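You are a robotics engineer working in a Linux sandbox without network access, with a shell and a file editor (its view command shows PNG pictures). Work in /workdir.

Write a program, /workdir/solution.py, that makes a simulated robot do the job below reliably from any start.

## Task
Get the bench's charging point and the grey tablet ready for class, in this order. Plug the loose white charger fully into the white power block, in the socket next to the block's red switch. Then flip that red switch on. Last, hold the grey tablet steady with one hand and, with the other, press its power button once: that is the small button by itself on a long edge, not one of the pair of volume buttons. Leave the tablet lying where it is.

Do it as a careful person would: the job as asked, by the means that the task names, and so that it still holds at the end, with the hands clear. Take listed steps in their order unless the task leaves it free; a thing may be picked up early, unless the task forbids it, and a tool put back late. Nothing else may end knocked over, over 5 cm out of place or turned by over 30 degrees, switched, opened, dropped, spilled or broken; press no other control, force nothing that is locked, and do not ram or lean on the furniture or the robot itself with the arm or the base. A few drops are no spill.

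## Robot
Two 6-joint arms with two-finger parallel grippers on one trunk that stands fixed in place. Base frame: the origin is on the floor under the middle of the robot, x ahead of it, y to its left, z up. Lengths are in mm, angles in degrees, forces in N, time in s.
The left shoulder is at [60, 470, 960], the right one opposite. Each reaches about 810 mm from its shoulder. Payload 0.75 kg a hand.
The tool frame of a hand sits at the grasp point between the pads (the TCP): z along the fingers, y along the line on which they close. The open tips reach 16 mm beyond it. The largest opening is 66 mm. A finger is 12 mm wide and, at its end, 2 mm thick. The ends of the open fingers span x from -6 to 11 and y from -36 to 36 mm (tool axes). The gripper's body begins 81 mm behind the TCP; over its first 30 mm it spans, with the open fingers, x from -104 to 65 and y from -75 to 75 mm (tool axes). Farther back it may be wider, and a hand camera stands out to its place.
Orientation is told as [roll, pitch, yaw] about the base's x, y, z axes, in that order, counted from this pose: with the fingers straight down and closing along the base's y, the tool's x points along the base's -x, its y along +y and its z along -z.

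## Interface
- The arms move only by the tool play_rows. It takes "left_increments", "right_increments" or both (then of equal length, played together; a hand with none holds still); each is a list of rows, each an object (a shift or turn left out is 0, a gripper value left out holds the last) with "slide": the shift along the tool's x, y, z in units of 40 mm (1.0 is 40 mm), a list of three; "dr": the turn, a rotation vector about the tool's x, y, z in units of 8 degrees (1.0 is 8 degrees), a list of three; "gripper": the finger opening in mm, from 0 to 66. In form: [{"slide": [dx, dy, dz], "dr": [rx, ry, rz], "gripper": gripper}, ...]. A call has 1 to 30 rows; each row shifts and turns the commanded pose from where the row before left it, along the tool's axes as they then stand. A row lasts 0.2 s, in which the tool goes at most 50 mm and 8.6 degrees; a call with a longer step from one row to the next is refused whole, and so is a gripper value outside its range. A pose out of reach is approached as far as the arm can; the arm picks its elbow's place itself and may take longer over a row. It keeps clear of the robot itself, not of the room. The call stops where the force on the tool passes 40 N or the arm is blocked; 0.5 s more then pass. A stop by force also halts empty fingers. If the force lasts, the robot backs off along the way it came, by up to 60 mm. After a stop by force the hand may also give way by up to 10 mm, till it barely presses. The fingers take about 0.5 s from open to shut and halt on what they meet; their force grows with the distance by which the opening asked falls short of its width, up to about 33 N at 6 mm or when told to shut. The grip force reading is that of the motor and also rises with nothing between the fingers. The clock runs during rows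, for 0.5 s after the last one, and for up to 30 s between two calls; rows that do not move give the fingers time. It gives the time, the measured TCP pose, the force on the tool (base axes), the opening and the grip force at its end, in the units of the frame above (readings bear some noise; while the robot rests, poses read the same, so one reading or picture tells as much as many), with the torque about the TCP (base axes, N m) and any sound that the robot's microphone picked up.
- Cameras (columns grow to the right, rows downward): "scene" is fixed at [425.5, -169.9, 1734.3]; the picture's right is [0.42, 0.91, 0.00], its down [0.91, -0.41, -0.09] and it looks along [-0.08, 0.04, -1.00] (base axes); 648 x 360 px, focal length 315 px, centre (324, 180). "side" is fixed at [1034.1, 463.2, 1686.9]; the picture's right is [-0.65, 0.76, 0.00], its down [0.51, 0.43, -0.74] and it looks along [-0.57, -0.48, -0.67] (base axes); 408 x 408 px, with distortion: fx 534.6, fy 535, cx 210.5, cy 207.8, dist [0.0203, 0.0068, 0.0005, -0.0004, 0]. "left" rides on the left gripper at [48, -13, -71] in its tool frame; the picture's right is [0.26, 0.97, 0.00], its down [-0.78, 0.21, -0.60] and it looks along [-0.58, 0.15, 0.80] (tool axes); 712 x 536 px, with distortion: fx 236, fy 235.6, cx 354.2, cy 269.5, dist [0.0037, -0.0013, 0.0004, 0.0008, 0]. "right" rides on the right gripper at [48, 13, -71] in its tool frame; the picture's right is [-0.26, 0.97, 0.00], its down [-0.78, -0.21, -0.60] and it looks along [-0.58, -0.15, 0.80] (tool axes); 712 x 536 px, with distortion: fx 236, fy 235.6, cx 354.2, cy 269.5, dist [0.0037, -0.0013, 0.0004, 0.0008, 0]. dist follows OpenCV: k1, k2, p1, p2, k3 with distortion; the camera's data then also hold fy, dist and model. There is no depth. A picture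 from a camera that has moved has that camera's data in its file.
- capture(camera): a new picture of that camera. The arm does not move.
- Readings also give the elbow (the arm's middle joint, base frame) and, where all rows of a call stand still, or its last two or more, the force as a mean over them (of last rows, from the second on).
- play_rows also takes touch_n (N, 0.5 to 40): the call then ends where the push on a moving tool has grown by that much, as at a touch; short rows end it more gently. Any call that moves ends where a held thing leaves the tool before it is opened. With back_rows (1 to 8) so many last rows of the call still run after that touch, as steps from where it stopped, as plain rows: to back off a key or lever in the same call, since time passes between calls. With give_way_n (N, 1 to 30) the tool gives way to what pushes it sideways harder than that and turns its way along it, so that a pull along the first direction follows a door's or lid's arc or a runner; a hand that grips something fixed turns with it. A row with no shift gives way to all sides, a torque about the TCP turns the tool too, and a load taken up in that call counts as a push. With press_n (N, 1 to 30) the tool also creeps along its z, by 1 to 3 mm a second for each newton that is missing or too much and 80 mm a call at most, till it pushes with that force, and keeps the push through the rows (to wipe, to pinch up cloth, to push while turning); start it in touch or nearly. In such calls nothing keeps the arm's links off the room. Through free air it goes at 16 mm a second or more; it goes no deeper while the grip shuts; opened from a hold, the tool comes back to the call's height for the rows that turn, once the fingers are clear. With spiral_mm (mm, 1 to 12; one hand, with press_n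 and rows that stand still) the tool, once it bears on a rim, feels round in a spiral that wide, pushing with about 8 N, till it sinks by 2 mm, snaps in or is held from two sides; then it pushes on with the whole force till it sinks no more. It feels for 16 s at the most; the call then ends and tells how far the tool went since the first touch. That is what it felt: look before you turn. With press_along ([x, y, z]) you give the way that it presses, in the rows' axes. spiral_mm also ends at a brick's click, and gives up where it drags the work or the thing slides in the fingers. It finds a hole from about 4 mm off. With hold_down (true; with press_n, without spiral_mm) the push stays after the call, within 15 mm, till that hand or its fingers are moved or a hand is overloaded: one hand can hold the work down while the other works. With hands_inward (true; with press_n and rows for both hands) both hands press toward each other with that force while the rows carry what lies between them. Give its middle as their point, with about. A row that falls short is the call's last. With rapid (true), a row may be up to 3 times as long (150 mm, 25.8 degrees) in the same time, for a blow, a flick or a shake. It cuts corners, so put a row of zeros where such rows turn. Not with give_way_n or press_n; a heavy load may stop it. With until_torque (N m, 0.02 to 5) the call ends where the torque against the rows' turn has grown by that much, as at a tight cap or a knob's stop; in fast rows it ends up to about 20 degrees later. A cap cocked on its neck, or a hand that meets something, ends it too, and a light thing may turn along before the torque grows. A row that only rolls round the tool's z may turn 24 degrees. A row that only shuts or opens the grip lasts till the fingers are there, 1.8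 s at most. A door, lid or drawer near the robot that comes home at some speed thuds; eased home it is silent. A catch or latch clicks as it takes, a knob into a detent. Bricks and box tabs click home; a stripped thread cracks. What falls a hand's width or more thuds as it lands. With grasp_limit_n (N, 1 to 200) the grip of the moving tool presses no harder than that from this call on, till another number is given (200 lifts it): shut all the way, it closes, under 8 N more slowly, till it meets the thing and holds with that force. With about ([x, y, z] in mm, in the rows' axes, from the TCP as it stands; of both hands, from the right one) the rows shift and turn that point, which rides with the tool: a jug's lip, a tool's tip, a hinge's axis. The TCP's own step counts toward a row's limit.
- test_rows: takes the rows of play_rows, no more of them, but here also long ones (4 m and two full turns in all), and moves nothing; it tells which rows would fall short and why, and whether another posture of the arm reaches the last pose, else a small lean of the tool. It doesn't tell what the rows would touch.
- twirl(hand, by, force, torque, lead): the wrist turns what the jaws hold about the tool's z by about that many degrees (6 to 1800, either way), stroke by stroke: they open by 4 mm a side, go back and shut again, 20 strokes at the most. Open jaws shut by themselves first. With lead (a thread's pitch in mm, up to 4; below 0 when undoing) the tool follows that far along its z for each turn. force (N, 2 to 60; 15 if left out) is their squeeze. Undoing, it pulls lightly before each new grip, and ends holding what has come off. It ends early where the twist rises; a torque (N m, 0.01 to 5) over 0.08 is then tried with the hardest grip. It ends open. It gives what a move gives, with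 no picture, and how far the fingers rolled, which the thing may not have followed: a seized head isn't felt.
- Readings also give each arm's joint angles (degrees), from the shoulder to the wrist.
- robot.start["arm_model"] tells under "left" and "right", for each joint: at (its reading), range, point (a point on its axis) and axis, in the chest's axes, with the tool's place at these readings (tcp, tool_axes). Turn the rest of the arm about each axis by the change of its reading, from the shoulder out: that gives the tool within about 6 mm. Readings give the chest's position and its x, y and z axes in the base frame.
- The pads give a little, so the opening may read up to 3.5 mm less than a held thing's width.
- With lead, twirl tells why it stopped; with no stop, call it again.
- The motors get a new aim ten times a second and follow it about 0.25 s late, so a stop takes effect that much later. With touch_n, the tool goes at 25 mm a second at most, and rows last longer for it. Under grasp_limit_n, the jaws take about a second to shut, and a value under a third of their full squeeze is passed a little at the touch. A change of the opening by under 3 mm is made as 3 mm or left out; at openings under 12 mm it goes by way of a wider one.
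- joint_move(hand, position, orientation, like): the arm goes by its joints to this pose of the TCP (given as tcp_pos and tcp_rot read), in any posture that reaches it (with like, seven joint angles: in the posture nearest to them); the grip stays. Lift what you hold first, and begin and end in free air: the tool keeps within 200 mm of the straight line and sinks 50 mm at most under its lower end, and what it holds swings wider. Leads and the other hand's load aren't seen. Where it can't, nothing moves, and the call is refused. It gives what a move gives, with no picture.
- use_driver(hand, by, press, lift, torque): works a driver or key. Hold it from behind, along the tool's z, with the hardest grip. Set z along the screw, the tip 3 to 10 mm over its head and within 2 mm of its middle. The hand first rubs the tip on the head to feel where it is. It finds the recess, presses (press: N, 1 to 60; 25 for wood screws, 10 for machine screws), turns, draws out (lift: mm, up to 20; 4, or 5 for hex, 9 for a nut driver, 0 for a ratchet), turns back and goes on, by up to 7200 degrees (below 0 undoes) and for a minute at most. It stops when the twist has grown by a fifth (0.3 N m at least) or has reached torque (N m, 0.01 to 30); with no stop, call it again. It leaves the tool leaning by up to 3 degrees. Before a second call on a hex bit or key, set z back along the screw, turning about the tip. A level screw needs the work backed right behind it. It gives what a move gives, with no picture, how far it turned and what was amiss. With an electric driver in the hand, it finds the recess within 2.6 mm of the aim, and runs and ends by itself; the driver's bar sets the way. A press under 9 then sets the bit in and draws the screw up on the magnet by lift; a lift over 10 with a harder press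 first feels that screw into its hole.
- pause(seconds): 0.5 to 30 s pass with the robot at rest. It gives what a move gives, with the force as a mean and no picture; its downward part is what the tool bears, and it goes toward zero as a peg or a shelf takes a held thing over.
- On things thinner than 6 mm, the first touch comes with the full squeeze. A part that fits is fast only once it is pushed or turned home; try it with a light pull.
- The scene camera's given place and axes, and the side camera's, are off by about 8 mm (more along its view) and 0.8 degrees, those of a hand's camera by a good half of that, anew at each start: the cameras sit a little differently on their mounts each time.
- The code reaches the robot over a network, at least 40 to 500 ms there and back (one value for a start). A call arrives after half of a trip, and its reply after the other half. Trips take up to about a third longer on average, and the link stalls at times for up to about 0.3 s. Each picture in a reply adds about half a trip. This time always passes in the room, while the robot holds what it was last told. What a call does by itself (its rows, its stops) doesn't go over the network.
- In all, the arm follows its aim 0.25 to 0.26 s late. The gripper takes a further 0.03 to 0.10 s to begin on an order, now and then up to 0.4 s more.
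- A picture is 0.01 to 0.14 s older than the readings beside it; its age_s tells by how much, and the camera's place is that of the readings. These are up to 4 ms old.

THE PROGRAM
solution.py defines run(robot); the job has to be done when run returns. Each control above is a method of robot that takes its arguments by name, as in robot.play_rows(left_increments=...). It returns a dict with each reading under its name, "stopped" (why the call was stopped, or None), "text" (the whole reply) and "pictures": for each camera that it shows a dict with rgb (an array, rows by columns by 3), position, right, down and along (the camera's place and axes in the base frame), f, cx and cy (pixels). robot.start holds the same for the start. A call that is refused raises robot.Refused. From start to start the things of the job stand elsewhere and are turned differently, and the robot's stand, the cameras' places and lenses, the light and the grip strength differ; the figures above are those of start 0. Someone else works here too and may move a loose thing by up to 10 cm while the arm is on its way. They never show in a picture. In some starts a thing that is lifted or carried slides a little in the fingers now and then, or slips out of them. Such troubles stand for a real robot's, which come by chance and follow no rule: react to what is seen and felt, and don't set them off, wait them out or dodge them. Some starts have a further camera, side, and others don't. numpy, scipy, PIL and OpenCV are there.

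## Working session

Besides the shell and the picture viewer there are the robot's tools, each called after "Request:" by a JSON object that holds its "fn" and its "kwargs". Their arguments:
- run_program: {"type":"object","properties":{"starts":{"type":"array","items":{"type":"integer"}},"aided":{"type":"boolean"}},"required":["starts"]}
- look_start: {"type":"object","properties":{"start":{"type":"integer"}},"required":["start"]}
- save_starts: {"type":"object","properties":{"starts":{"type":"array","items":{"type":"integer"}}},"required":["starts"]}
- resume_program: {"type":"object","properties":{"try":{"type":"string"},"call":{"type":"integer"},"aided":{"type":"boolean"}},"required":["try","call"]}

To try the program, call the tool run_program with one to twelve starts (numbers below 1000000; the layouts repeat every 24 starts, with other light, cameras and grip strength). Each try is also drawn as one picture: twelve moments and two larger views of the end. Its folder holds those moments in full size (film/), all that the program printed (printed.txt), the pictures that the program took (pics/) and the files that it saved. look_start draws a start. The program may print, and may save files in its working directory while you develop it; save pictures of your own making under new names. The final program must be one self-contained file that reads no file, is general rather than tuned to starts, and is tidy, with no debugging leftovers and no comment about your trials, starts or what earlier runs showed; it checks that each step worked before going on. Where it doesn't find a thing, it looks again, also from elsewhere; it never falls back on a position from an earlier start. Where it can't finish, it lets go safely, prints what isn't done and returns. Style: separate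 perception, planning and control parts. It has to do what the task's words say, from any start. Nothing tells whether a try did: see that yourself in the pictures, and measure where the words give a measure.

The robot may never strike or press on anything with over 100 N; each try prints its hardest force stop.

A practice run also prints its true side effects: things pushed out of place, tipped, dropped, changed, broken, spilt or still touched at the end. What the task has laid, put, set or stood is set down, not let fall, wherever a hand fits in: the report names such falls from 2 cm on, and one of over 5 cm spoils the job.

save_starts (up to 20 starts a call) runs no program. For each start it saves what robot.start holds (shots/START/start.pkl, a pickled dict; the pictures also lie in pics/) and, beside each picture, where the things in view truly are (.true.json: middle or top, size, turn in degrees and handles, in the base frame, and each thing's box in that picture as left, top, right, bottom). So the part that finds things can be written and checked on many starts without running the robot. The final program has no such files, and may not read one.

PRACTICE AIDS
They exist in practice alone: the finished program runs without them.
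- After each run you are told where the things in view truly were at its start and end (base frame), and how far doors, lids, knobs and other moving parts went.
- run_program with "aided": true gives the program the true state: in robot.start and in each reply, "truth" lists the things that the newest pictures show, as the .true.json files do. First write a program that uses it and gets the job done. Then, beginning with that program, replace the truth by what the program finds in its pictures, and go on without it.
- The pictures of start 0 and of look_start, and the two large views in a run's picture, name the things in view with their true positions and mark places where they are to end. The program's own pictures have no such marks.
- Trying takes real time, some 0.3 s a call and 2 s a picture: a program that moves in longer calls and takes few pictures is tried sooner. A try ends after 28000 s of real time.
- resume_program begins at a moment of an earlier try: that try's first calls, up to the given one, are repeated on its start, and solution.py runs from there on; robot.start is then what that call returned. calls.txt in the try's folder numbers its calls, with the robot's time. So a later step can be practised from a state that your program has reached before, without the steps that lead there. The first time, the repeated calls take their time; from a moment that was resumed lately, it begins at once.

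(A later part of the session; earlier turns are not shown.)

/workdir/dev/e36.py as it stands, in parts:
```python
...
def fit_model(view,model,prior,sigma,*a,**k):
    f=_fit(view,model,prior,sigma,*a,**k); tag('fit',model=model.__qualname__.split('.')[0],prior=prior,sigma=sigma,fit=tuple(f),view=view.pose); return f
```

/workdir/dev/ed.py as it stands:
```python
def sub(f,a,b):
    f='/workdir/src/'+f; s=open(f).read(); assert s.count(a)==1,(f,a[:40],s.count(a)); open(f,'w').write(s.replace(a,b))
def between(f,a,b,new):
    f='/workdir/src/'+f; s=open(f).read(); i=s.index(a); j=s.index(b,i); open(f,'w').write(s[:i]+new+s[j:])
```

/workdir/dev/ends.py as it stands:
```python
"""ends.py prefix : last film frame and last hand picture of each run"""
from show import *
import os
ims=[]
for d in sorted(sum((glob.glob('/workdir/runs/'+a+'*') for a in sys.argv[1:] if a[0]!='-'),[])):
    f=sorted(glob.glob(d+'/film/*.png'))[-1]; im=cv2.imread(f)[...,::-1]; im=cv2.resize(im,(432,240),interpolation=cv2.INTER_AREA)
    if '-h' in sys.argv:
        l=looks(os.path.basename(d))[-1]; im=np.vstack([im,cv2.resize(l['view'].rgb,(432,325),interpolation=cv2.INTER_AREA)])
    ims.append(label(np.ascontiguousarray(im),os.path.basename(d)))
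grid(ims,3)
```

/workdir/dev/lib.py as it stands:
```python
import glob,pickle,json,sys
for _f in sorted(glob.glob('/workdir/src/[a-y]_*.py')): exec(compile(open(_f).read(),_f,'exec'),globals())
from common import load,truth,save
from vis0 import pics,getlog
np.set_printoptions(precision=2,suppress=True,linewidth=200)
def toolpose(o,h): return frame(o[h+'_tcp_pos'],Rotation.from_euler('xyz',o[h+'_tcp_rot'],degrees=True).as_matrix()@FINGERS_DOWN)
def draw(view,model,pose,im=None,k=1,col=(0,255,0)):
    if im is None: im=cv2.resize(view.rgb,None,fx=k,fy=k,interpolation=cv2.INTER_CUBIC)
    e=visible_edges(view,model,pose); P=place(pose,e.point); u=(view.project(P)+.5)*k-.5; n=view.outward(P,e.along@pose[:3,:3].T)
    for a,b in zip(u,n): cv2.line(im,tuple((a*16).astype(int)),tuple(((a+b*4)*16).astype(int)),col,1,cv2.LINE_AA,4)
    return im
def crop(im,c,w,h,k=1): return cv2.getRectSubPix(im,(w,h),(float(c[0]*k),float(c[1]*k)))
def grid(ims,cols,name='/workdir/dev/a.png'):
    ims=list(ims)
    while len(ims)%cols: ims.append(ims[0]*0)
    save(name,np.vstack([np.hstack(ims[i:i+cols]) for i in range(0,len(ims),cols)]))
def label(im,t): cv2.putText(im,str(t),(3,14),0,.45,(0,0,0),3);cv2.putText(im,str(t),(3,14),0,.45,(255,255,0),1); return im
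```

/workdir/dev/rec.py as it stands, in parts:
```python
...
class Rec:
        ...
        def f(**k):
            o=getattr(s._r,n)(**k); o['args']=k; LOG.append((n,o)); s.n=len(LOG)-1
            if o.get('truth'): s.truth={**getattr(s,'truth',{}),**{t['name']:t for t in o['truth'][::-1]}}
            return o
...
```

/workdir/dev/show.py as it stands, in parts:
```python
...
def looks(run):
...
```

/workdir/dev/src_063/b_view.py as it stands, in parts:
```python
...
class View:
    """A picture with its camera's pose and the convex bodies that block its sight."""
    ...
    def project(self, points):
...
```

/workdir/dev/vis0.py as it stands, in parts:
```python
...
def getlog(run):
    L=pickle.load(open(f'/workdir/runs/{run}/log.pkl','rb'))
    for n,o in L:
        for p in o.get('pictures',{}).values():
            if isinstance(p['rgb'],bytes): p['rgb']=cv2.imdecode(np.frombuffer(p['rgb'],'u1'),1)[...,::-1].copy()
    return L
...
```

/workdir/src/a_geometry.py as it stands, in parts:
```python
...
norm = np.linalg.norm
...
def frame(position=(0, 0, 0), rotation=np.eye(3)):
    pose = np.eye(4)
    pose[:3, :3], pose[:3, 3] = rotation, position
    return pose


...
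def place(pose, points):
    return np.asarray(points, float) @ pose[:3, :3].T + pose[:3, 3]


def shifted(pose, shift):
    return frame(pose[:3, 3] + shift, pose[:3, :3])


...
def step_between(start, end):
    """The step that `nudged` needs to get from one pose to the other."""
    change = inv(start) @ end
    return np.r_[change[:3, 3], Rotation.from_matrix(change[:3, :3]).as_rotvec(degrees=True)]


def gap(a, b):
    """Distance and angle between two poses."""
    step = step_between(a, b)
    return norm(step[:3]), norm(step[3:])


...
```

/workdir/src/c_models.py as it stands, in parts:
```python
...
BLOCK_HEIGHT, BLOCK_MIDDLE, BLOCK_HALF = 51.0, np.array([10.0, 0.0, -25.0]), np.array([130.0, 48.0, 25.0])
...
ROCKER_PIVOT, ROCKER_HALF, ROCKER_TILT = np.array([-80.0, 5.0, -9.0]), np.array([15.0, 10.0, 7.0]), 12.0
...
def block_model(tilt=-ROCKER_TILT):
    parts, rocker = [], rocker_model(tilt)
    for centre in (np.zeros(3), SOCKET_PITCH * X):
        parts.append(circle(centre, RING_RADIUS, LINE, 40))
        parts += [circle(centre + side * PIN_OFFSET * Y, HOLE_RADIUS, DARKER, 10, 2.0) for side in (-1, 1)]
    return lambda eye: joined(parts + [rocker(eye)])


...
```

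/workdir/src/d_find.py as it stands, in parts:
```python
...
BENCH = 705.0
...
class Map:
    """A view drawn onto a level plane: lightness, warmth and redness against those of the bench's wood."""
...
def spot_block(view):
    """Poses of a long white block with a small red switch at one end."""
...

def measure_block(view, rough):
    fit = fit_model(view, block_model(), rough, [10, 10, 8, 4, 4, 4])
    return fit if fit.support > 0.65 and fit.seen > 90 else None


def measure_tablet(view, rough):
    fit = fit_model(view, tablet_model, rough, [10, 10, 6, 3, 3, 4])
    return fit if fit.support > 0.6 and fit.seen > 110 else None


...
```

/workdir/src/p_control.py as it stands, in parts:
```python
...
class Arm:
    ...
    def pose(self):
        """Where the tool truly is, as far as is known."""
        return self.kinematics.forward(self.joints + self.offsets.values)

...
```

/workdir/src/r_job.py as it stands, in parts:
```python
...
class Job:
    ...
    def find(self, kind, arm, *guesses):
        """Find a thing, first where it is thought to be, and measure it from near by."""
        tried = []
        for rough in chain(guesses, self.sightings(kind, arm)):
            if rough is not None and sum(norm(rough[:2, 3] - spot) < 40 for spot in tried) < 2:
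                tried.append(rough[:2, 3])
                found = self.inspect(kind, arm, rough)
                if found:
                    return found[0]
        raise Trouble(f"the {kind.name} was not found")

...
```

Request:
{"fn": "run_program", "kwargs": {"starts": [130,131,132,133,134,135,136,137,138,139,140,141]}}

```text
start 130: the program ran to its end; ended at 260 s after 167 calls; force stops 1, the hardest at 40 N; side effects: none; picture: runs/073_start130/film.png
truly, at the start (base frame, mm): charger middle [367.0, 49.0, 736.0], turned 112.0 degrees; desk socket middle [627.0, -185.0, 746.0], turned -90.0 degrees; power block switch middle [547.0, -180.0, 748.0], turned to -12.0 degrees (shut -12.0, open 12.0); tablet middle [340.0, 170.0, 710.0], turned 90.0 degrees; charging plug middle [465.0, 151.0, 708.0], turned 0.0 degrees; charging lead middle [539.0, 4.0, 711.0]; spray bottle trigger middle [780.0, 113.0, 930.0], turned to -0.0 degrees (shut 0.0, open 20.0)
truly, at the end (base frame, mm): charger middle [627.0, -185.0, 771.0], turned -90.0 degrees; desk socket middle [627.0, -185.0, 746.0], turned -90.0 degrees; power block switch middle [547.0, -180.0, 748.0], turned to 12.0 degrees (shut -12.0, open 12.0); tablet middle [342.0, 171.0, 710.0], turned 91.0 degrees; charging plug middle [465.0, 151.0, 708.0], turned -3.0 degrees
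truly, parts that move: power block switch turns from -12 (shut) to 12 (open) degrees: -12 at the start, -12 to 12 on the way, 12 at the end; spray bottle trigger turns from 0 (shut) to 20 (open) degrees: -0 at the start, -0 to -0 on the way, -0 at the end; grey tablet power button slides from 0 (shut) to 0 (open) mm: -0 at the start, -0 to -0 on the way, -0 at the end; grey tablet volume down button slides from 0 (shut) to 0 (open) mm: -0 at the start, -0 to -0 on the way, -0 at the end; grey tablet volume up button slides from 0 (shut) to 0 (open) mm: -0 at the start, -0 to -0 on the way, -0 at the end

start 131: the program ran to its end; ended at 253 s after 189 calls; force stops 0; side effects: none; picture: runs/073_start131/film.png
truly, at the start (base frame, mm): charger middle [352.0, 5.0, 736.0], turned -53.0 degrees; desk socket middle [627.0, -185.0, 746.0], turned -90.0 degrees; power block switch middle [547.0, -180.0, 748.0], turned to -12.0 degrees (shut -12.0, open 12.0); tablet middle [340.0, 170.0, 710.0], turned 90.0 degrees; grey tablet power button middle [418.0, 102.0, 712.0], slid to -0.0 (shut 0.0, open 0.0); charging plug middle [465.0, 151.0, 708.0], turned 0.0 degrees; charging lead middle [490.0, 25.0, 711.0]
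truly, at the end (base frame, mm): charger middle [627.0, -185.0, 771.0], turned -90.0 degrees; desk socket middle [627.0, -185.0, 746.0], turned -90.0 degrees; power block switch middle [547.0, -180.0, 748.0], turned to 12.0 degrees (shut -12.0, open 12.0); tablet middle [343.0, 171.0, 710.0], turned 90.0 degrees; charging plug middle [465.0, 151.0, 708.0], turned 0.0 degrees; tablet middle [510.0, 665.0, 710.0], turned 176.0 degrees
truly, parts that move: power block switch turns from -12 (shut) to 12 (open) degrees: -12 at the start, -12 to 12 on the way, 12 at the end; grey tablet power button slides from 0 (shut) to 0 (open) mm: -0 at the start, -0 to -0 on the way, -0 at the end; spray bottle trigger turns from 0 (shut) to 20 (open) degrees: -0 at the start, -0 to -0 on the way, -0 at the end; grey tablet volume down button slides from 0 (shut) to 0 (open) mm: -0 at the start, -0 to -0 on the way, -0 at the end; grey tablet volume up button slides from 0 (shut) to 0 (open) mm: -0 at the start, -0 to -0 on the way, -0 at the end

start 132: the program ran to its end; ended at 261 s after 167 calls; force stops 0; side effects: none; picture: runs/073_start132/film.png
truly, at the start (base frame, mm): charger middle [320.0, 6.0, 736.0], turned 78.0 degrees; desk socket middle [627.0, -185.0, 746.0], turned -90.0 degrees; power block switch middle [547.0, -180.0, 748.0], turned to -12.0 degrees (shut -12.0, open 12.0); tablet middle [340.0, 170.0, 710.0], turned 90.0 degrees; grey tablet power button middle [418.0, 102.0, 712.0], slid to -0.0 (shut 0.0, open 0.0); charging lead middle [484.0, -35.0, 710.0]; grey tablet volume down button middle [306.0, 102.0, 712.0], slid to -0.0 (shut 0.0, open 0.0); charging plug middle [465.0, 151.0, 708.0], turned 0.0 degrees
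truly, at the end (base frame, mm): charger middle [627.0, -185.0, 771.0], turned -90.0 degrees; desk socket middle [627.0, -185.0, 746.0], turned -90.0 degrees; power block switch middle [547.0, -180.0, 748.0], turned to 12.0 degrees (shut -12.0, open 12.0); tablet middle [341.0, 171.0, 710.0], turned 89.0 degrees; charging plug middle [465.0, 151.0, 708.0], turned -1.0 degrees; tablet middle [510.0, 665.0, 710.0], turned 176.0 degrees
truly, parts that move: power block switch turns from -12 (shut) to 12 (open) degrees: -12 at the start, -12 to 12 on the way, 12 at the end; grey tablet power button slides from 0 (shut) to 0 (open) mm: -0 at the start, -0 to -0 on the way, -0 at the end; grey tablet volume down button slides from 0 (shut) to 0 (open) mm: -0 at the start, -0 to -0 on the way, -0 at the end; spray bottle trigger turns from 0 (shut) to 20 (open) degrees: -0 at the start, -0 to -0 on the way, -0 at the end; grey tablet volume up button slides from 0 (shut) to 0 (open) mm: -0 at the start, -0 to -0 on the way, -0 at the end

start 133: the program ran to its end; ended at 255 s after 146 calls; force stops 0; side effects: none; picture: runs/073_start133/film.png
truly, at the start (base frame, mm): charger middle [331.0, -30.0, 736.0], turned 69.0 degrees; desk socket middle [577.0, -235.0, 746.0], turned -90.0 degrees; power block switch middle [497.0, -230.0, 748.0], turned to -12.0 degrees (shut -12.0, open 12.0); tablet middle [290.0, 120.0, 710.0], turned 90.0 degrees; grey tablet power button middle [368.0, 52.0, 712.0], slid to -0.0 (shut 0.0, open 0.0); charging plug middle [415.0, 101.0, 708.0], turned 0.0 degrees; charging lead middle [465.0, -72.0, 710.0]; spray bottle trigger middle [730.0, 63.0, 930.0], turned to -0.0 degrees (shut 0.0, open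 20.0); spray bottle middle [730.0, 100.0, 840.0], turned 90.0 degrees
truly, at the end (base frame, mm): charger middle [577.0, -235.0, 770.0], turned -90.0 degrees; desk socket middle [577.0, -235.0, 746.0], turned -90.0 degrees; power block switch middle [497.0, -230.0, 748.0], turned to 11.9 degrees (shut -12.0, open 12.0); tablet middle [290.0, 121.0, 710.0], turned 88.0 degrees; charging plug middle [415.0, 101.0, 708.0], turned -1.0 degrees; highlighter middle [671.0, 315.0, 713.0], turned 95.0 degrees
truly, parts that move: power block switch turns from -12 (shut) to 12 (open) degrees: -12 at the start, -12 to 11.9 on the way, 11.9 at the end; grey tablet power button slides from 0 (shut) to 0 (open) mm: -0 at the start, -0 to -0 on the way, -0 at the end; spray bottle trigger turns from 0 (shut) to 20 (open) degrees: -0 at the start, -0 to -0 on the way, -0 at the end; grey tablet volume down button slides from 0 (shut) to 0 (open) mm: -0 at the start, -0 to -0 on the way, -0 at the end; grey tablet volume up button slides from 0 (shut) to 0 (open) mm: -0 at the start, -0 to -0 on the way, -0 at the end

start 134: the program ran to its end; ended at 255 s after 176 calls; force stops 1, the hardest at 40 N; side effects: none; picture: runs/073_start134/film.png
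truly, at the start (base frame, mm): charger middle [408.0, 11.0, 736.0], turned 70.0 degrees; desk socket middle [627.0, -235.0, 746.0], turned -90.0 degrees; power block switch middle [547.0, -230.0, 748.0], turned to -12.0 degrees (shut -12.0, open 12.0); tablet middle [340.0, 120.0, 710.0], turned 90.0 degrees; charging plug middle [465.0, 101.0, 708.0], turned 0.0 degrees; charging lead middle [538.0, -46.0, 711.0]; spray bottle trigger middle [780.0, 63.0, 930.0], turned to -0.0 degrees (shut 0.0, open 20.0)
truly, at the end (base frame, mm): charger middle [627.0, -235.0, 771.0], turned -90.0 degrees; desk socket middle [627.0, -235.0, 746.0], turned -90.0 degrees; power block switch middle [547.0, -230.0, 748.0], turned to 12.0 degrees (shut -12.0, open 12.0); tablet middle [341.0, 121.0, 710.0], turned 90.0 degrees; grey tablet power button middle [419.0, 53.0, 712.0], slid to -0.0 (shut 0.0, open 0.0); charging plug middle [465.0, 101.0, 708.0], turned -5.0 degrees
truly, parts that move: power block switch turns from -12 (shut) to 12 (open) degrees: -12 at the start, -12 to 12 on the way, 12 at the end; spray bottle trigger turns from 0 (shut) to 20 (open) degrees: -0 at the start, -0 to -0 on the way, -0 at the end; grey tablet volume down button slides from 0 (shut) to 0 (open) mm: -0 at the start, -0 to -0 on the way, -0 at the end; grey tablet volume up button slides from 0 (shut) to 0 (open) mm: -0 at the start, -0 to -0 on the way, -0 at the end; grey tablet power button slides from 0 (shut) to 0 (open) mm: -0 at the start, -0 to -0 on the way, -0 at the end

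start 135: the program ran to its end; ended at 37 s after 20 calls; force stops 0; side effects: none; picture: runs/073_start135/film.png
truly, at the start (base frame, mm): charger middle [279.0, -90.0, 736.0], turned -39.0 degrees; desk socket middle [627.0, -285.0, 746.0], turned -90.0 degrees; power block switch middle [547.0, -280.0, 748.0], turned to -12.0 degrees (shut -12.0, open 12.0); tablet middle [340.0, 70.0, 710.0], turned 90.0 degrees; grey tablet volume down button middle [306.0, 2.0, 712.0], slid to -0.0 (shut 0.0, open 0.0); grey tablet volume up button middle [284.0, 2.0, 712.0], slid to -0.0 (shut 0.0, open 0.0); charging plug middle [465.0, 51.0, 708.0], turned 0.0 degrees; charging lead middle [431.0, -84.0, 710.0]; spray bottle trigger middle [780.0, 13.0, 930.0], turned to -0.0 degrees (shut 0.0, open 20.0)
truly, at the end (base frame, mm): charger middle [279.0, -90.0, 736.0], turned -39.0 degrees; desk socket middle [627.0, -285.0, 746.0], turned -90.0 degrees; power block switch middle [547.0, -280.0, 748.0], turned to -12.0 degrees (shut -12.0, open 12.0); tablet middle [340.0, 70.0, 710.0], turned 90.0 degrees; grey tablet power button middle [418.0, 2.0, 712.0], slid to -0.0 (shut 0.0, open 0.0); tablet middle [510.0, 565.0, 710.0], turned 176.0 degrees; charging lead middle [431.0, -84.0, 710.0]
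truly, parts that move: power block switch turns from -12 (shut) to 12 (open) degrees: -12 at the start, -12 to -12 on the way, -12 at the end; grey tablet volume down button slides from 0 (shut) to 0 (open) mm: -0 at the start, -0 to -0 on the way, -0 at the end; grey tablet volume up button slides from 0 (shut) to 0 (open) mm: -0 at the start, -0 to -0 on the way, -0 at the end; spray bottle trigger turns from 0 (shut) to 20 (open) degrees: -0 at the start, -0 to -0 on the way, -0 at the end; grey tablet power button slides from 0 (shut) to 0 (open) mm: -0 at the start, -0 to -0 on the way, -0 at the end
Stopped: the power block was not found. Not done: plug the charger in; switch the power block on; press the tablet's power button.

start 136: the program ran to its end; ended at 185 s after 110 calls; force stops 0; side effects: none; picture: runs/073_start136/film.png
truly, at the start (base frame, mm): charger middle [404.0, -158.0, 736.0], turned 116.0 degrees; desk socket middle [627.0, -285.0, 746.0], turned -90.0 degrees; power block switch middle [547.0, -280.0, 748.0], turned to -12.0 degrees (shut -12.0, open 12.0); tablet middle [340.0, 70.0, 710.0], turned 90.0 degrees; grey tablet power button middle [418.0, 2.0, 712.0], slid to -0.0 (shut 0.0, open 0.0); charging plug middle [465.0, 51.0, 708.0], turned 0.0 degrees; charging lead middle [560.0, -128.0, 710.0]
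truly, at the end (base frame, mm): charger middle [627.0, -285.0, 771.0], turned -90.0 degrees; desk socket middle [627.0, -285.0, 746.0], turned -90.0 degrees; power block switch middle [547.0, -280.0, 748.0], turned to 11.9 degrees (shut -12.0, open 12.0); tablet middle [340.0, 71.0, 710.0], turned 89.0 degrees; grey tablet power button middle [417.0, 1.0, 712.0], slid to -0.0 (shut 0.0, open 0.0)
truly, parts that move: power block switch turns from -12 (shut) to 12 (open) degrees: -12 at the start, -12 to 11.9 on the way, 11.9 at the end; grey tablet power button slides from 0 (shut) to 0 (open) mm: -0 at the start, -0 to -0 on the way, -0 at the end; spray bottle trigger turns from 0 (shut) to 20 (open) degrees: -0 at the start, -0 to -0 on the way, -0 at the end; grey tablet volume down button slides from 0 (shut) to 0 (open) mm: -0 at the start, -0 to -0 on the way, -0 at the end; grey tablet volume up button slides from 0 (shut) to 0 (open) mm: -0 at the start, -0 to -0 on the way, -0 at the end

start 137: the program ran to its end; ended at 422 s after 298 calls; force stops 1, the hardest at 40 N; side effects: none; picture: runs/073_start137/film.png
truly, at the start (base frame, mm): charger middle [362.0, -39.0, 736.0], turned -40.0 degrees; desk socket middle [627.0, -235.0, 746.0], turned -90.0 degrees; power block switch middle [547.0, -230.0, 748.0], turned to -12.0 degrees (shut -12.0, open 12.0); tablet middle [340.0, 120.0, 710.0], turned 90.0 degrees; grey tablet power button middle [418.0, 52.0, 712.0], slid to -0.0 (shut 0.0, open 0.0); charging plug middle [465.0, 101.0, 708.0], turned 0.0 degrees; charging lead middle [490.0, -23.0, 711.0]; spray bottle trigger middle [780.0, 63.0, 930.0], turned to -0.0 degrees (shut 0.0, open 20.0)
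truly, at the end (base frame, mm): charger middle [627.0, -236.0, 771.0], turned -90.0 degrees; desk socket middle [627.0, -235.0, 746.0], turned -90.0 degrees; power block switch middle [547.0, -230.0, 748.0], turned to 12.0 degrees (shut -12.0, open 12.0); tablet middle [345.0, 123.0, 710.0], turned 90.0 degrees; grey tablet power button middle [423.0, 54.0, 712.0], slid to -0.0 (shut 0.0, open 0.0); tablet middle [510.0, 615.0, 710.0], turned 176.0 degrees; charging plug middle [465.0, 101.0, 708.0], turned 0.0 degrees
truly, parts that move: power block switch turns from -12 (shut) to 12 (open) degrees: -12 at the start, -12 to 12 on the way, 12 at the end; grey tablet power button slides from 0 (shut) to 0 (open) mm: -0 at the start, -0 to -0 on the way, -0 at the end; spray bottle trigger turns from 0 (shut) to 20 (open) degrees: -0 at the start, -0 to -0 on the way, -0 at the end; grey tablet volume down button slides from 0 (shut) to 0 (open) mm: -0 at the start, -0 to -0 on the way, -0 at the end; grey tablet volume up button slides from 0 (shut) to 0 (open) mm: -0 at the start, -0 to -0 on the way, -0 at the end

start 138: the program ran to its end; ended at 230 s after 130 calls; force stops 1, the hardest at 40 N; side effects: none; picture: runs/073_start138/film.png
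truly, at the start (base frame, mm): charger middle [306.0, -75.0, 736.0], turned -6.0 degrees; desk socket middle [577.0, -235.0, 746.0], turned -90.0 degrees; power block switch middle [497.0, -230.0, 748.0], turned to -12.0 degrees (shut -12.0, open 12.0); tablet middle [290.0, 120.0, 710.0], turned 90.0 degrees; charging plug middle [415.0, 101.0, 708.0], turned 0.0 degrees; charging lead middle [416.0, -15.0, 710.0]; spray bottle trigger middle [730.0, 63.0, 930.0], turned to -0.0 degrees (shut 0.0, open 20.0); spray bottle middle [730.0, 100.0, 840.0], turned 90.0 degrees
truly, at the end (base frame, mm): charger middle [577.0, -235.0, 771.0], turned -90.0 degrees; desk socket middle [577.0, -235.0, 746.0], turned -90.0 degrees; power block switch middle [497.0, -230.0, 748.0], turned to 11.9 degrees (shut -12.0, open 12.0); tablet middle [292.0, 120.0, 710.0], turned 90.0 degrees; tablet middle [460.0, 615.0, 710.0], turned 176.0 degrees; charging plug middle [415.0, 101.0, 708.0], turned 0.0 degrees; highlighter middle [671.0, 315.0, 713.0], turned 95.0 degrees; pen middle [680.0, 375.0, 710.0], turned -4.0 degrees
truly, parts that move: power block switch turns from -12 (shut) to 12 (open) degrees: -12 at the start, -12 to 11.9 on the way, 11.9 at the end; spray bottle trigger turns from 0 (shut) to 20 (open) degrees: -0 at the start, -0 to -0 on the way, -0 at the end; grey tablet volume down button slides from 0 (shut) to 0 (open) mm: -0 at the start, -0 to -0 on the way, -0 at the end; grey tablet volume up button slides from 0 (shut) to 0 (open) mm: -0 at the start, -0 to -0 on the way, -0 at the end; grey tablet power button slides from 0 (shut) to 0 (open) mm: -0 at the start, -0 to -0 on the way, -0 at the end

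start 139: the program ran to its end; ended at 195 s after 139 calls; force stops 2, the hardest at 40 N; side effects: none; picture: runs/073_start139/film.png
truly, at the start (base frame, mm): charger middle [350.0, -57.0, 737.0], turned 53.0 degrees; desk socket middle [627.0, -235.0, 746.0], turned -90.0 degrees; power block switch middle [547.0, -230.0, 748.0], turned to -12.0 degrees (shut -12.0, open 12.0); tablet middle [340.0, 120.0, 710.0], turned 90.0 degrees; charging plug middle [465.0, 101.0, 708.0], turned 0.0 degrees; charging lead middle [490.0, -88.0, 711.0]; spray bottle trigger middle [780.0, 63.0, 930.0], turned to -0.0 degrees (shut 0.0, open 20.0)
truly, at the end (base frame, mm): charger middle [627.0, -235.0, 771.0], turned -90.0 degrees; desk socket middle [627.0, -235.0, 746.0], turned -90.0 degrees; power block switch middle [547.0, -230.0, 748.0], turned to 12.0 degrees (shut -12.0, open 12.0); tablet middle [342.0, 120.0, 710.0], turned 91.0 degrees; tablet middle [510.0, 615.0, 710.0], turned 176.0 degrees; charging plug middle [465.0, 101.0, 708.0], turned 0.0 degrees; charging lead middle [536.0, -102.0, 716.0]
truly, parts that move: power block switch turns from -12 (shut) to 12 (open) degrees: -12 at the start, -12 to 12 on the way, 12 at the end; spray bottle trigger turns from 0 (shut) to 20 (open) degrees: -0 at the start, -0 to -0 on the way, -0 at the end; grey tablet volume down button slides from 0 (shut) to 0 (open) mm: -0 at the start, -0 to -0 on the way, -0 at the end; grey tablet volume up button slides from 0 (shut) to 0 (open) mm: -0 at the start, -0 to -0 on the way, -0 at the end; grey tablet power button slides from 0 (shut) to 0 (open) mm: -0 at the start, -0 to -0 on the way, -0 at the end

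start 140: the program ran to its end; ended at 211 s after 157 calls; force stops 1, the hardest at 40 N; side effects: none; picture: runs/073_start140/film.png
truly, at the start (base frame, mm): charger middle [392.0, -140.0, 736.0], turned -60.0 degrees; desk socket middle [627.0, -285.0, 746.0], turned -90.0 degrees; power block switch middle [547.0, -280.0, 748.0], turned to -12.0 degrees (shut -12.0, open 12.0); tablet middle [340.0, 70.0, 710.0], turned 90.0 degrees; grey tablet power button middle [418.0, 2.0, 712.0], slid to -0.0 (shut 0.0, open 0.0); charging plug middle [465.0, 51.0, 708.0], turned 0.0 degrees; charging lead middle [515.0, -94.0, 711.0]; spray bottle trigger middle [780.0, 13.0, 930.0], turned to -0.0 degrees (shut 0.0, open 20.0)
truly, at the end (base frame, mm): charger middle [627.0, -285.0, 771.0], turned -90.0 degrees; desk socket middle [627.0, -285.0, 746.0], turned -90.0 degrees; power block switch middle [547.0, -280.0, 748.0], turned to 11.9 degrees (shut -12.0, open 12.0); tablet middle [342.0, 73.0, 710.0], turned 91.0 degrees; grey tablet power button middle [421.0, 6.0, 712.0], slid to -0.0 (shut 0.0, open 0.0); tablet middle [510.0, 565.0, 710.0], turned 176.0 degrees
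truly, parts that move: power block switch turns from -12 (shut) to 12 (open) degrees: -12 at the start, -12 to 11.9 on the way, 11.9 at the end; grey tablet power button slides from 0 (shut) to 0 (open) mm: -0 at the start, -0 to -0 on the way, -0 at the end; spray bottle trigger turns from 0 (shut) to 20 (open) degrees: -0 at the start, -0 to -0 on the way, -0 at the end; grey tablet volume down button slides from 0 (shut) to 0 (open) mm: -0 at the start, -0 to -0 on the way, -0 at the end; grey tablet volume up button slides from 0 (shut) to 0 (open) mm: -0 at the start, -0 to -0 on the way, -0 at the end

start 141: the program ran to its end; ended at 287 s after 153 calls; force stops 0; side effects: none; picture: runs/073_start141/film.png
truly, at the start (base frame, mm): charger middle [305.0, -73.0, 736.0], turned -82.0 degrees; desk socket middle [627.0, -235.0, 746.0], turned -90.0 degrees; power block switch middle [547.0, -230.0, 748.0], turned to -12.0 degrees (shut -12.0, open 12.0); tablet middle [340.0, 120.0, 710.0], turned 90.0 degrees; charging plug middle [465.0, 101.0, 708.0], turned 0.0 degrees; charging lead middle [476.0, -42.0, 711.0]; spray bottle trigger middle [780.0, 63.0, 930.0], turned to -0.0 degrees (shut 0.0, open 20.0)
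truly, at the end (base frame, mm): charger middle [627.0, -235.0, 771.0], turned -90.0 degrees; desk socket middle [627.0, -235.0, 746.0], turned -90.0 degrees; power block switch middle [547.0, -230.0, 748.0], turned to 12.0 degrees (shut -12.0, open 12.0); tablet middle [341.0, 119.0, 710.0], turned 89.0 degrees; grey tablet power button middle [419.0, 50.0, 712.0], slid to -0.0 (shut 0.0, open 0.0); tablet middle [510.0, 615.0, 710.0], turned 176.0 degrees; charging plug middle [465.0, 101.0, 708.0], turned 4.0 degrees
truly, parts that move: power block switch turns from -12 (shut) to 12 (open) degrees: -12 at the start, -12 to 12 on the way, 12 at the end; spray bottle trigger turns from 0 (shut) to 20 (open) degrees: -0 at the start, -0 to -0 on the way, -0 at the end; grey tablet volume up button slides from 0 (shut) to 0 (open) mm: -0 at the start, -0 to -0 on the way, -0 at the end; grey tablet power button slides from 0 (shut) to 0 (open) mm: -0 at the start, -0 to -0 on the way, -0 at the end; grey tablet volume down button slides from 0 (shut) to 0 (open) mm: -0 at the start, -0 to -0 on the way, -0 at the end
```

```bash
cd /workdir/dev; python3 ends.py 073; cp a.png b.png; cat > t64.py <<'E'
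from show import *
L=getlog(sys.argv[1]); ims=[]
for n,o in L:
    if n=='capture':
        for c,p in o['pictures'].items():
            p=dict(p); p['rgb']=cv2.imdecode(np.frombuffer(p['rgb'],np.uint8),1)[...,::-1].copy(); v=View(p)
            top=Map(v,BENCH+BLOCK_HEIGHT); s=spot_block(v)
            print(c,[x[:2,3].round() for x in s],np.percentile(top.red[top.known],[50,99,99.9,100]))
            ims.append(label(cv2.resize(p['rgb'],(480,340),interpolation=cv2.INTER_AREA),c))
grid(ims[:6],3)
E
python3 t64.py 073_start135
```

```text
Traceback (most recent call last):
  File "/workdir/dev/t64.py", line 6, in <module>
    p=dict(p); p['rgb']=cv2.imdecode(np.frombuffer(p['rgb'],np.uint8),1)[...,::-1].copy(); v=View(p)
                        ~~~~~~~~~~~~~~~~~~~~~~~~~~~~~~~~~~~~~~~~~~~~~~~~^^^^^^^^^^
TypeError: 'NoneType' object is not subscriptable
```

View /workdir/dev/a.png

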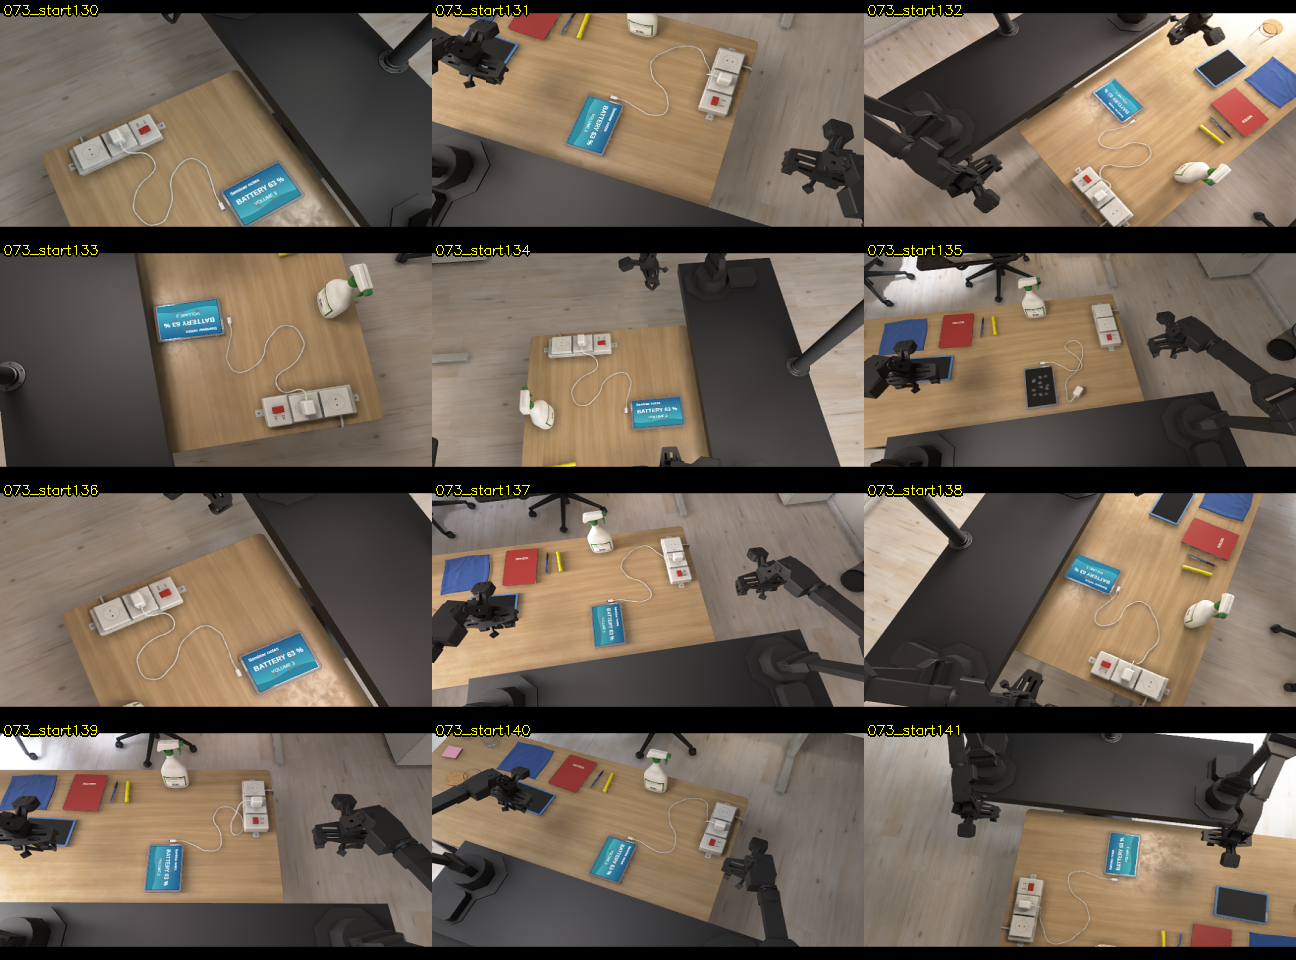

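View /workdir/dev/b.png

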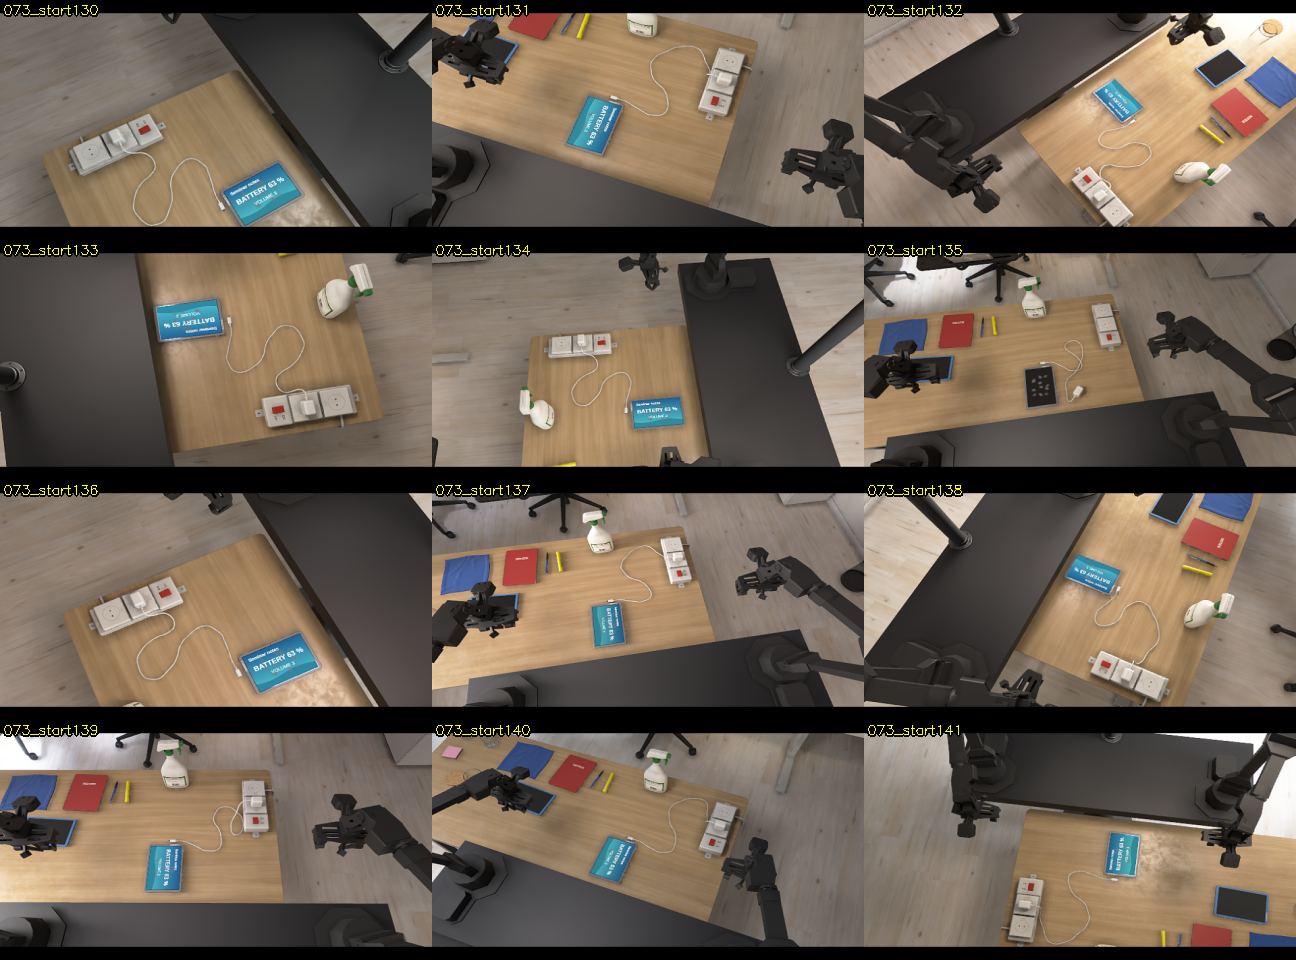

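```bash
cd /workdir/dev; sed -i "s/p=dict(p); p\['rgb'\]=cv2.imdecode(np.frombuffer(p\['rgb'\],np.uint8),1)\[...,::-1\].copy(); v=View(p)/v=View(p)/" t64.py; python3 t64.py 073_start135; python3 show.py 073_start135
```

```text
scene [array([ 613., -256.])] [-0.02  0.71  0.74  0.85]
side [array([ 636., -264.])] [-0.07  0.02  0.48  0.8 ]
right [] [-0.08  0.02  0.77  0.8 ]
right [] [-0.08  0.02  0.03  0.05]
right [array([ 613., -281.])] [-0.05  0.02  0.85  0.9 ]
right [array([ 627., -287.])] [-0.08  0.02  0.74  0.81]
right [] [-0.02  0.05  0.68  0.7 ]
right [array([ 615., -278.])] [-0.06  0.02  0.82  0.87]
right [array([ 630., -294.])] [-0.08  0.03  0.81  0.89]
0 right 65.9 [('bloc', 0.19)]
1 right 65.9 [('bloc', 0.49)]
2 right 65.9 []
3 right 65.9 []
4 right 65.9 []
5 right 65.9 []
6 right 65.9 []
```

View /workdir/dev/a.png

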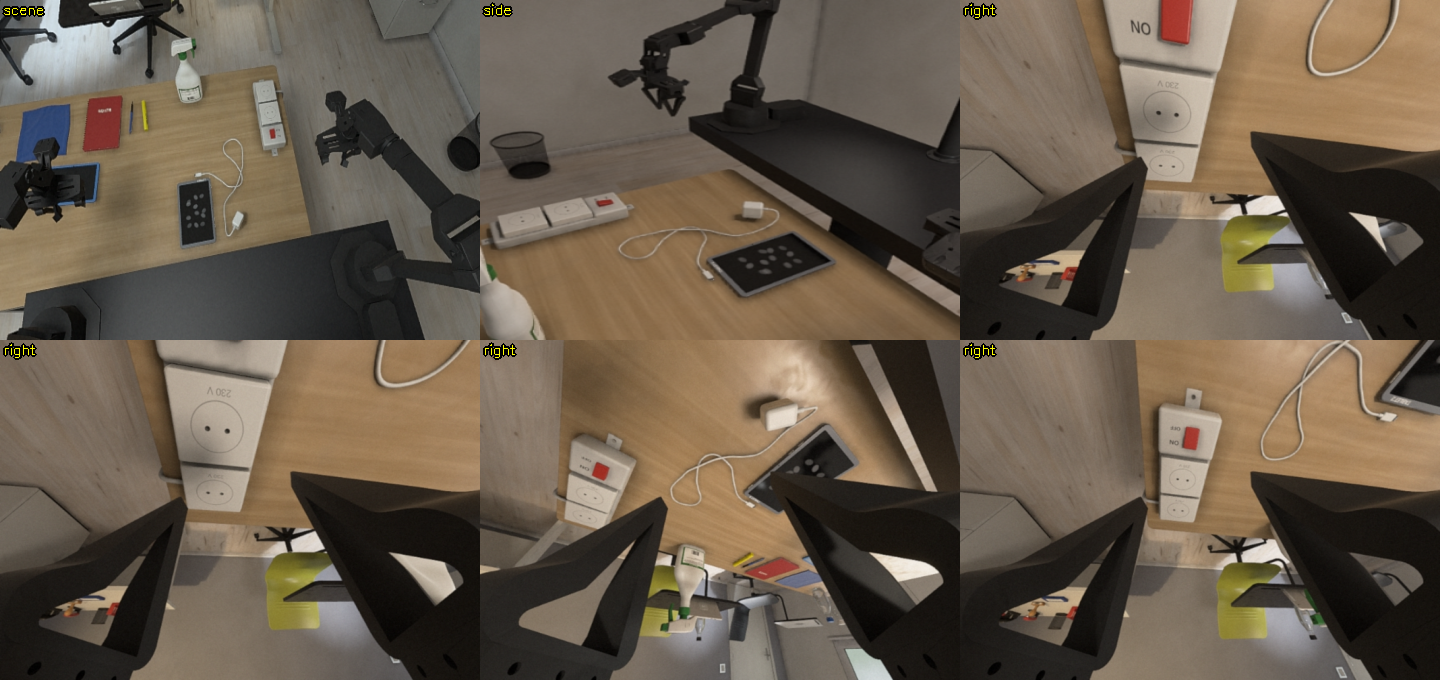

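```bash
cd /workdir/dev; cat > t65.py <<'E'
from show import *
import os,time
rng=np.random.default_rng(0); tot=np.zeros(4); 
for d in sorted(glob.glob('/workdir/runs/073*')+glob.glob('/workdir/runs/063*')):
    LK=looks(os.path.basename(d)); l=LK[0]; v=l['view']; f0=[f for f in l['fits'] if f['model']=='block_model']
    s=spot_block(v); best=max((f['fit'] for f in f0),key=lambda f:f[1])
    n=next((i for i,l in enumerate(LK) if any(f['model']=='charger_model' for f in l['fits'])),None)
    if best[1]<.6:
        best=max((fit_model(v,block_model(),shifted(f0[-1]['prior'],np.array([dx,dy,0.])),[10,10,8,4,4,4]) for dx in(-25,0,25) for dy in(-25,0,25)),key=lambda f:f[1])
    px=v.project(place(best[0],[ROCKER_PIVOT-15*X,np.zeros(3),90*X]))
    print(os.path.basename(d)[-3:],n,len(s),[round(f['fit'][1],2) for f in f0],round(best[1],2),best[2],step_between(best[0],f0[-1]['prior']).round(),px[:,1].round(),round(np.degrees(np.arccos(-l['tool'][2,2]))))
E
python3 t65.py
```

```text
118 1 0 [0.96] 0.96 124 [-8.  5. -1.  1.  2.  3.] [-52. 167. 258.] 14
119 4 0 [0.14] 0.91 116 [-1. 23.  3.  2.  0.  3.] [-45. 169. 257.] 13
120 1 0 [0.97] 0.97 126 [-9. 13.  3.  4.  1.  1.] [-34. 177. 261.] 14
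121 1 0 [0.99] 0.99 126 [-2. -4.  0. -0. -0.  0.] [-28. 178. 260.] 14
122 1 0 [0.94] 0.94 135 [-10.  -1.  -1.   1.   2.   1.] [  8. 187. 265.] 13
123 1 0 [0.98] 0.98 125 [-0.  6.  2. -1. -1. -0.] [-46. 162. 247.] 14
124 1 0 [0.99] 0.99 122 [-0. 25.  1.  0. -0.  1.] [-96. 154. 247.] 14
125 1 0 [0.87] 0.87 125 [-5. -1.  2.  1. -0.  4.] [-49. 168. 255.] 14
126 1 0 [0.96] 0.96 126 [-10.  -2.   3.  -2.  -3.   5.] [-39. 167. 248.] 14
127 1 0 [0.97] 0.97 124 [-2.  4.  0. -2.  0.  5.] [-65. 163. 253.] 13
128 1 0 [0.92] 0.92 126 [ 7. 21.  5. -2. -3.  6.] [-64. 161. 247.] 14
129 1 1 [0.91] 0.91 136 [ 0. -1. -0. -1. -0.  2.] [ 14. 186. 261.] 14
130 1 0 [0.89] 0.89 133 [-15.  11.  -1.   0.  -0.   5.] [  6. 190. 268.] 14
131 1 0 [1.0] 1.0 120 [ 6. 15.  0. -1.  0.  1.] [-132.  145.  247.] 13
132 1 0 [0.93] 0.93 125 [ 2. -2. -1.  0.  2.  0.] [-53. 166. 255.] 14
133 1 0 [0.95] 0.95 125 [-5. 15.  0.  1.  1.  1.] [-42. 168. 256.] 14
134 4 0 [0.46] 0.99 122 [-6. 21.  4. -3. -3.  9.] [-21. 178. 258.] 14
135 None 0 [0.19] 0.98 134 [-15.  27.   2.  -2.   1.   5.] [-19. 179. 262.] 14
136 1 0 [0.94] 0.94 128 [-12.  21.   1.  -1.   1.   4.] [-48. 168. 255.] 14
137 1 0 [0.99] 0.99 120 [ 9.  6.  0. -3. -1.  8.] [-153.  138.  240.] 14
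138 1 0 [0.96] 0.96 135 [-9. 22.  4.  2. -2. -1.] [-21. 175. 254.] 14
139 1 0 [0.91] 0.91 122 [10. -8. -1. -2.  1.  2.] [-89. 159. 254.] 13
140 1 0 [0.99] 0.99 120 [15. 12.  4. -2. -3.  7.] [-181.  128.  232.] 14
141 1 0 [0.91] 0.91 140 [-24.  -2.  -3.   1.  -1.   6.] [ 24. 198. 271.] 13
```

```bash
cd /workdir/dev; cat > e.py <<'E'
from ed import *
between('d_find.py','def measure_block(','def measure_tablet(','''def measure_block(view, rough):
    guesses = (rough @ frame([x, y, 0]) for x, y in sorted(product((0, -25, 25), repeat=2), key=norm))
    fits = (fit_model(view, block_model(), guess, [10, 10, 8, 4, 4, 4]) for guess in guesses)
    return next((fit for fit in fits if fit.support > 0.72 and fit.seen > 90), None)


''')
sub('r_job.py','sum(norm(rough[:2, 3] - spot) < 40 for spot in tried) < 2','sum(norm(rough[:2, 3] - spot) < 20 for spot in tried) < 2')
E
python3 e.py; cat lib.py | head -20; cat > t66.py <<'E'
from show import *
import os,time
rng=np.random.default_rng(0)
for d in sorted(glob.glob('/workdir/runs/073*')+glob.glob('/workdir/runs/063*')):
    l=looks(os.path.basename(d))[0]; v=l['view']; f0=[f for f in l['fits'] if f['model']=='block_model']
    best=measure_block(v,f0[-1]['prior']); out=[]
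    for k in range(8):
        off=rng.normal(size=3)*[22,22,0]; prior=shifted(f0[-1]['prior'],best.pose[:3,3]*[1,1,0]-f0[-1]['prior'][:3,3]*[1,1,0]+off)
        f=measure_block(v,prior)
        if f is None: out.append('none%s'%off[:2].round())
        elif gap(f.pose,best.pose)[0]>5: out.append('WRONG %.2f %d %s'%(f.support,f.seen,step_between(best.pose,f.pose).round()))
    print(os.path.basename(d)[-3:],round(best.support,2),out)
E
time python3 t66.py
```

```text
import glob,pickle,json,sys
for _f in sorted(glob.glob('/workdir/src/[a-y]_*.py')): exec(compile(open(_f).read(),_f,'exec'),globals())
from common import load,truth,save
from vis0 import pics,getlog
np.set_printoptions(precision=2,suppress=True,linewidth=200)
def toolpose(o,h): return frame(o[h+'_tcp_pos'],Rotation.from_euler('xyz',o[h+'_tcp_rot'],degrees=True).as_matrix()@FINGERS_DOWN)
def draw(view,model,pose,im=None,k=1,col=(0,255,0)):
    if im is None: im=cv2.resize(view.rgb,None,fx=k,fy=k,interpolation=cv2.INTER_CUBIC)
    e=visible_edges(view,model,pose); P=place(pose,e.point); u=(view.project(P)+.5)*k-.5; n=view.outward(P,e.along@pose[:3,:3].T)
    for a,b in zip(u,n): cv2.line(im,tuple((a*16).astype(int)),tuple(((a+b*4)*16).astype(int)),col,1,cv2.LINE_AA,4)
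    return im
def crop(im,c,w,h,k=1): return cv2.getRectSubPix(im,(w,h),(float(c[0]*k),float(c[1]*k)))
def grid(ims,cols,name='/workdir/dev/a.png'):
    ims=list(ims)
    while len(ims)%cols: ims.append(ims[0]*0)
    save(name,np.vstack([np.hstack(ims[i:i+cols]) for i in range(0,len(ims),cols)]))
def label(im,t): cv2.putText(im,str(t),(3,14),0,.45,(0,0,0),3);cv2.putText(im,str(t),(3,14),0,.45,(255,255,0),1); return im
118 0.96 []
119 0.9 []
120 0.97 []
121 0.99 []
122 0.94 []
123 0.98 []
124 0.99 []
125 0.87 []
126 0.96 []
127 0.97 ['none[67. -2.]', 'none[-21. -68.]']
128 0.92 ['none[-8. 56.]', 'none[-18.  52.]']
129 0.91 []
130 0.89 ['none[-83.   6.]']
131 1.0 []
132 0.93 []
133 0.95 []
134 0.99 ['none[-32.  47.]']
135 0.98 []
136 0.94 []
137 0.99 ['none[ -6. -86.]']
138 0.96 []
139 0.91 []
140 0.99 []
141 0.91 []
real	1m38.611s
user	1m38.487s
sys	0m4.781s
```

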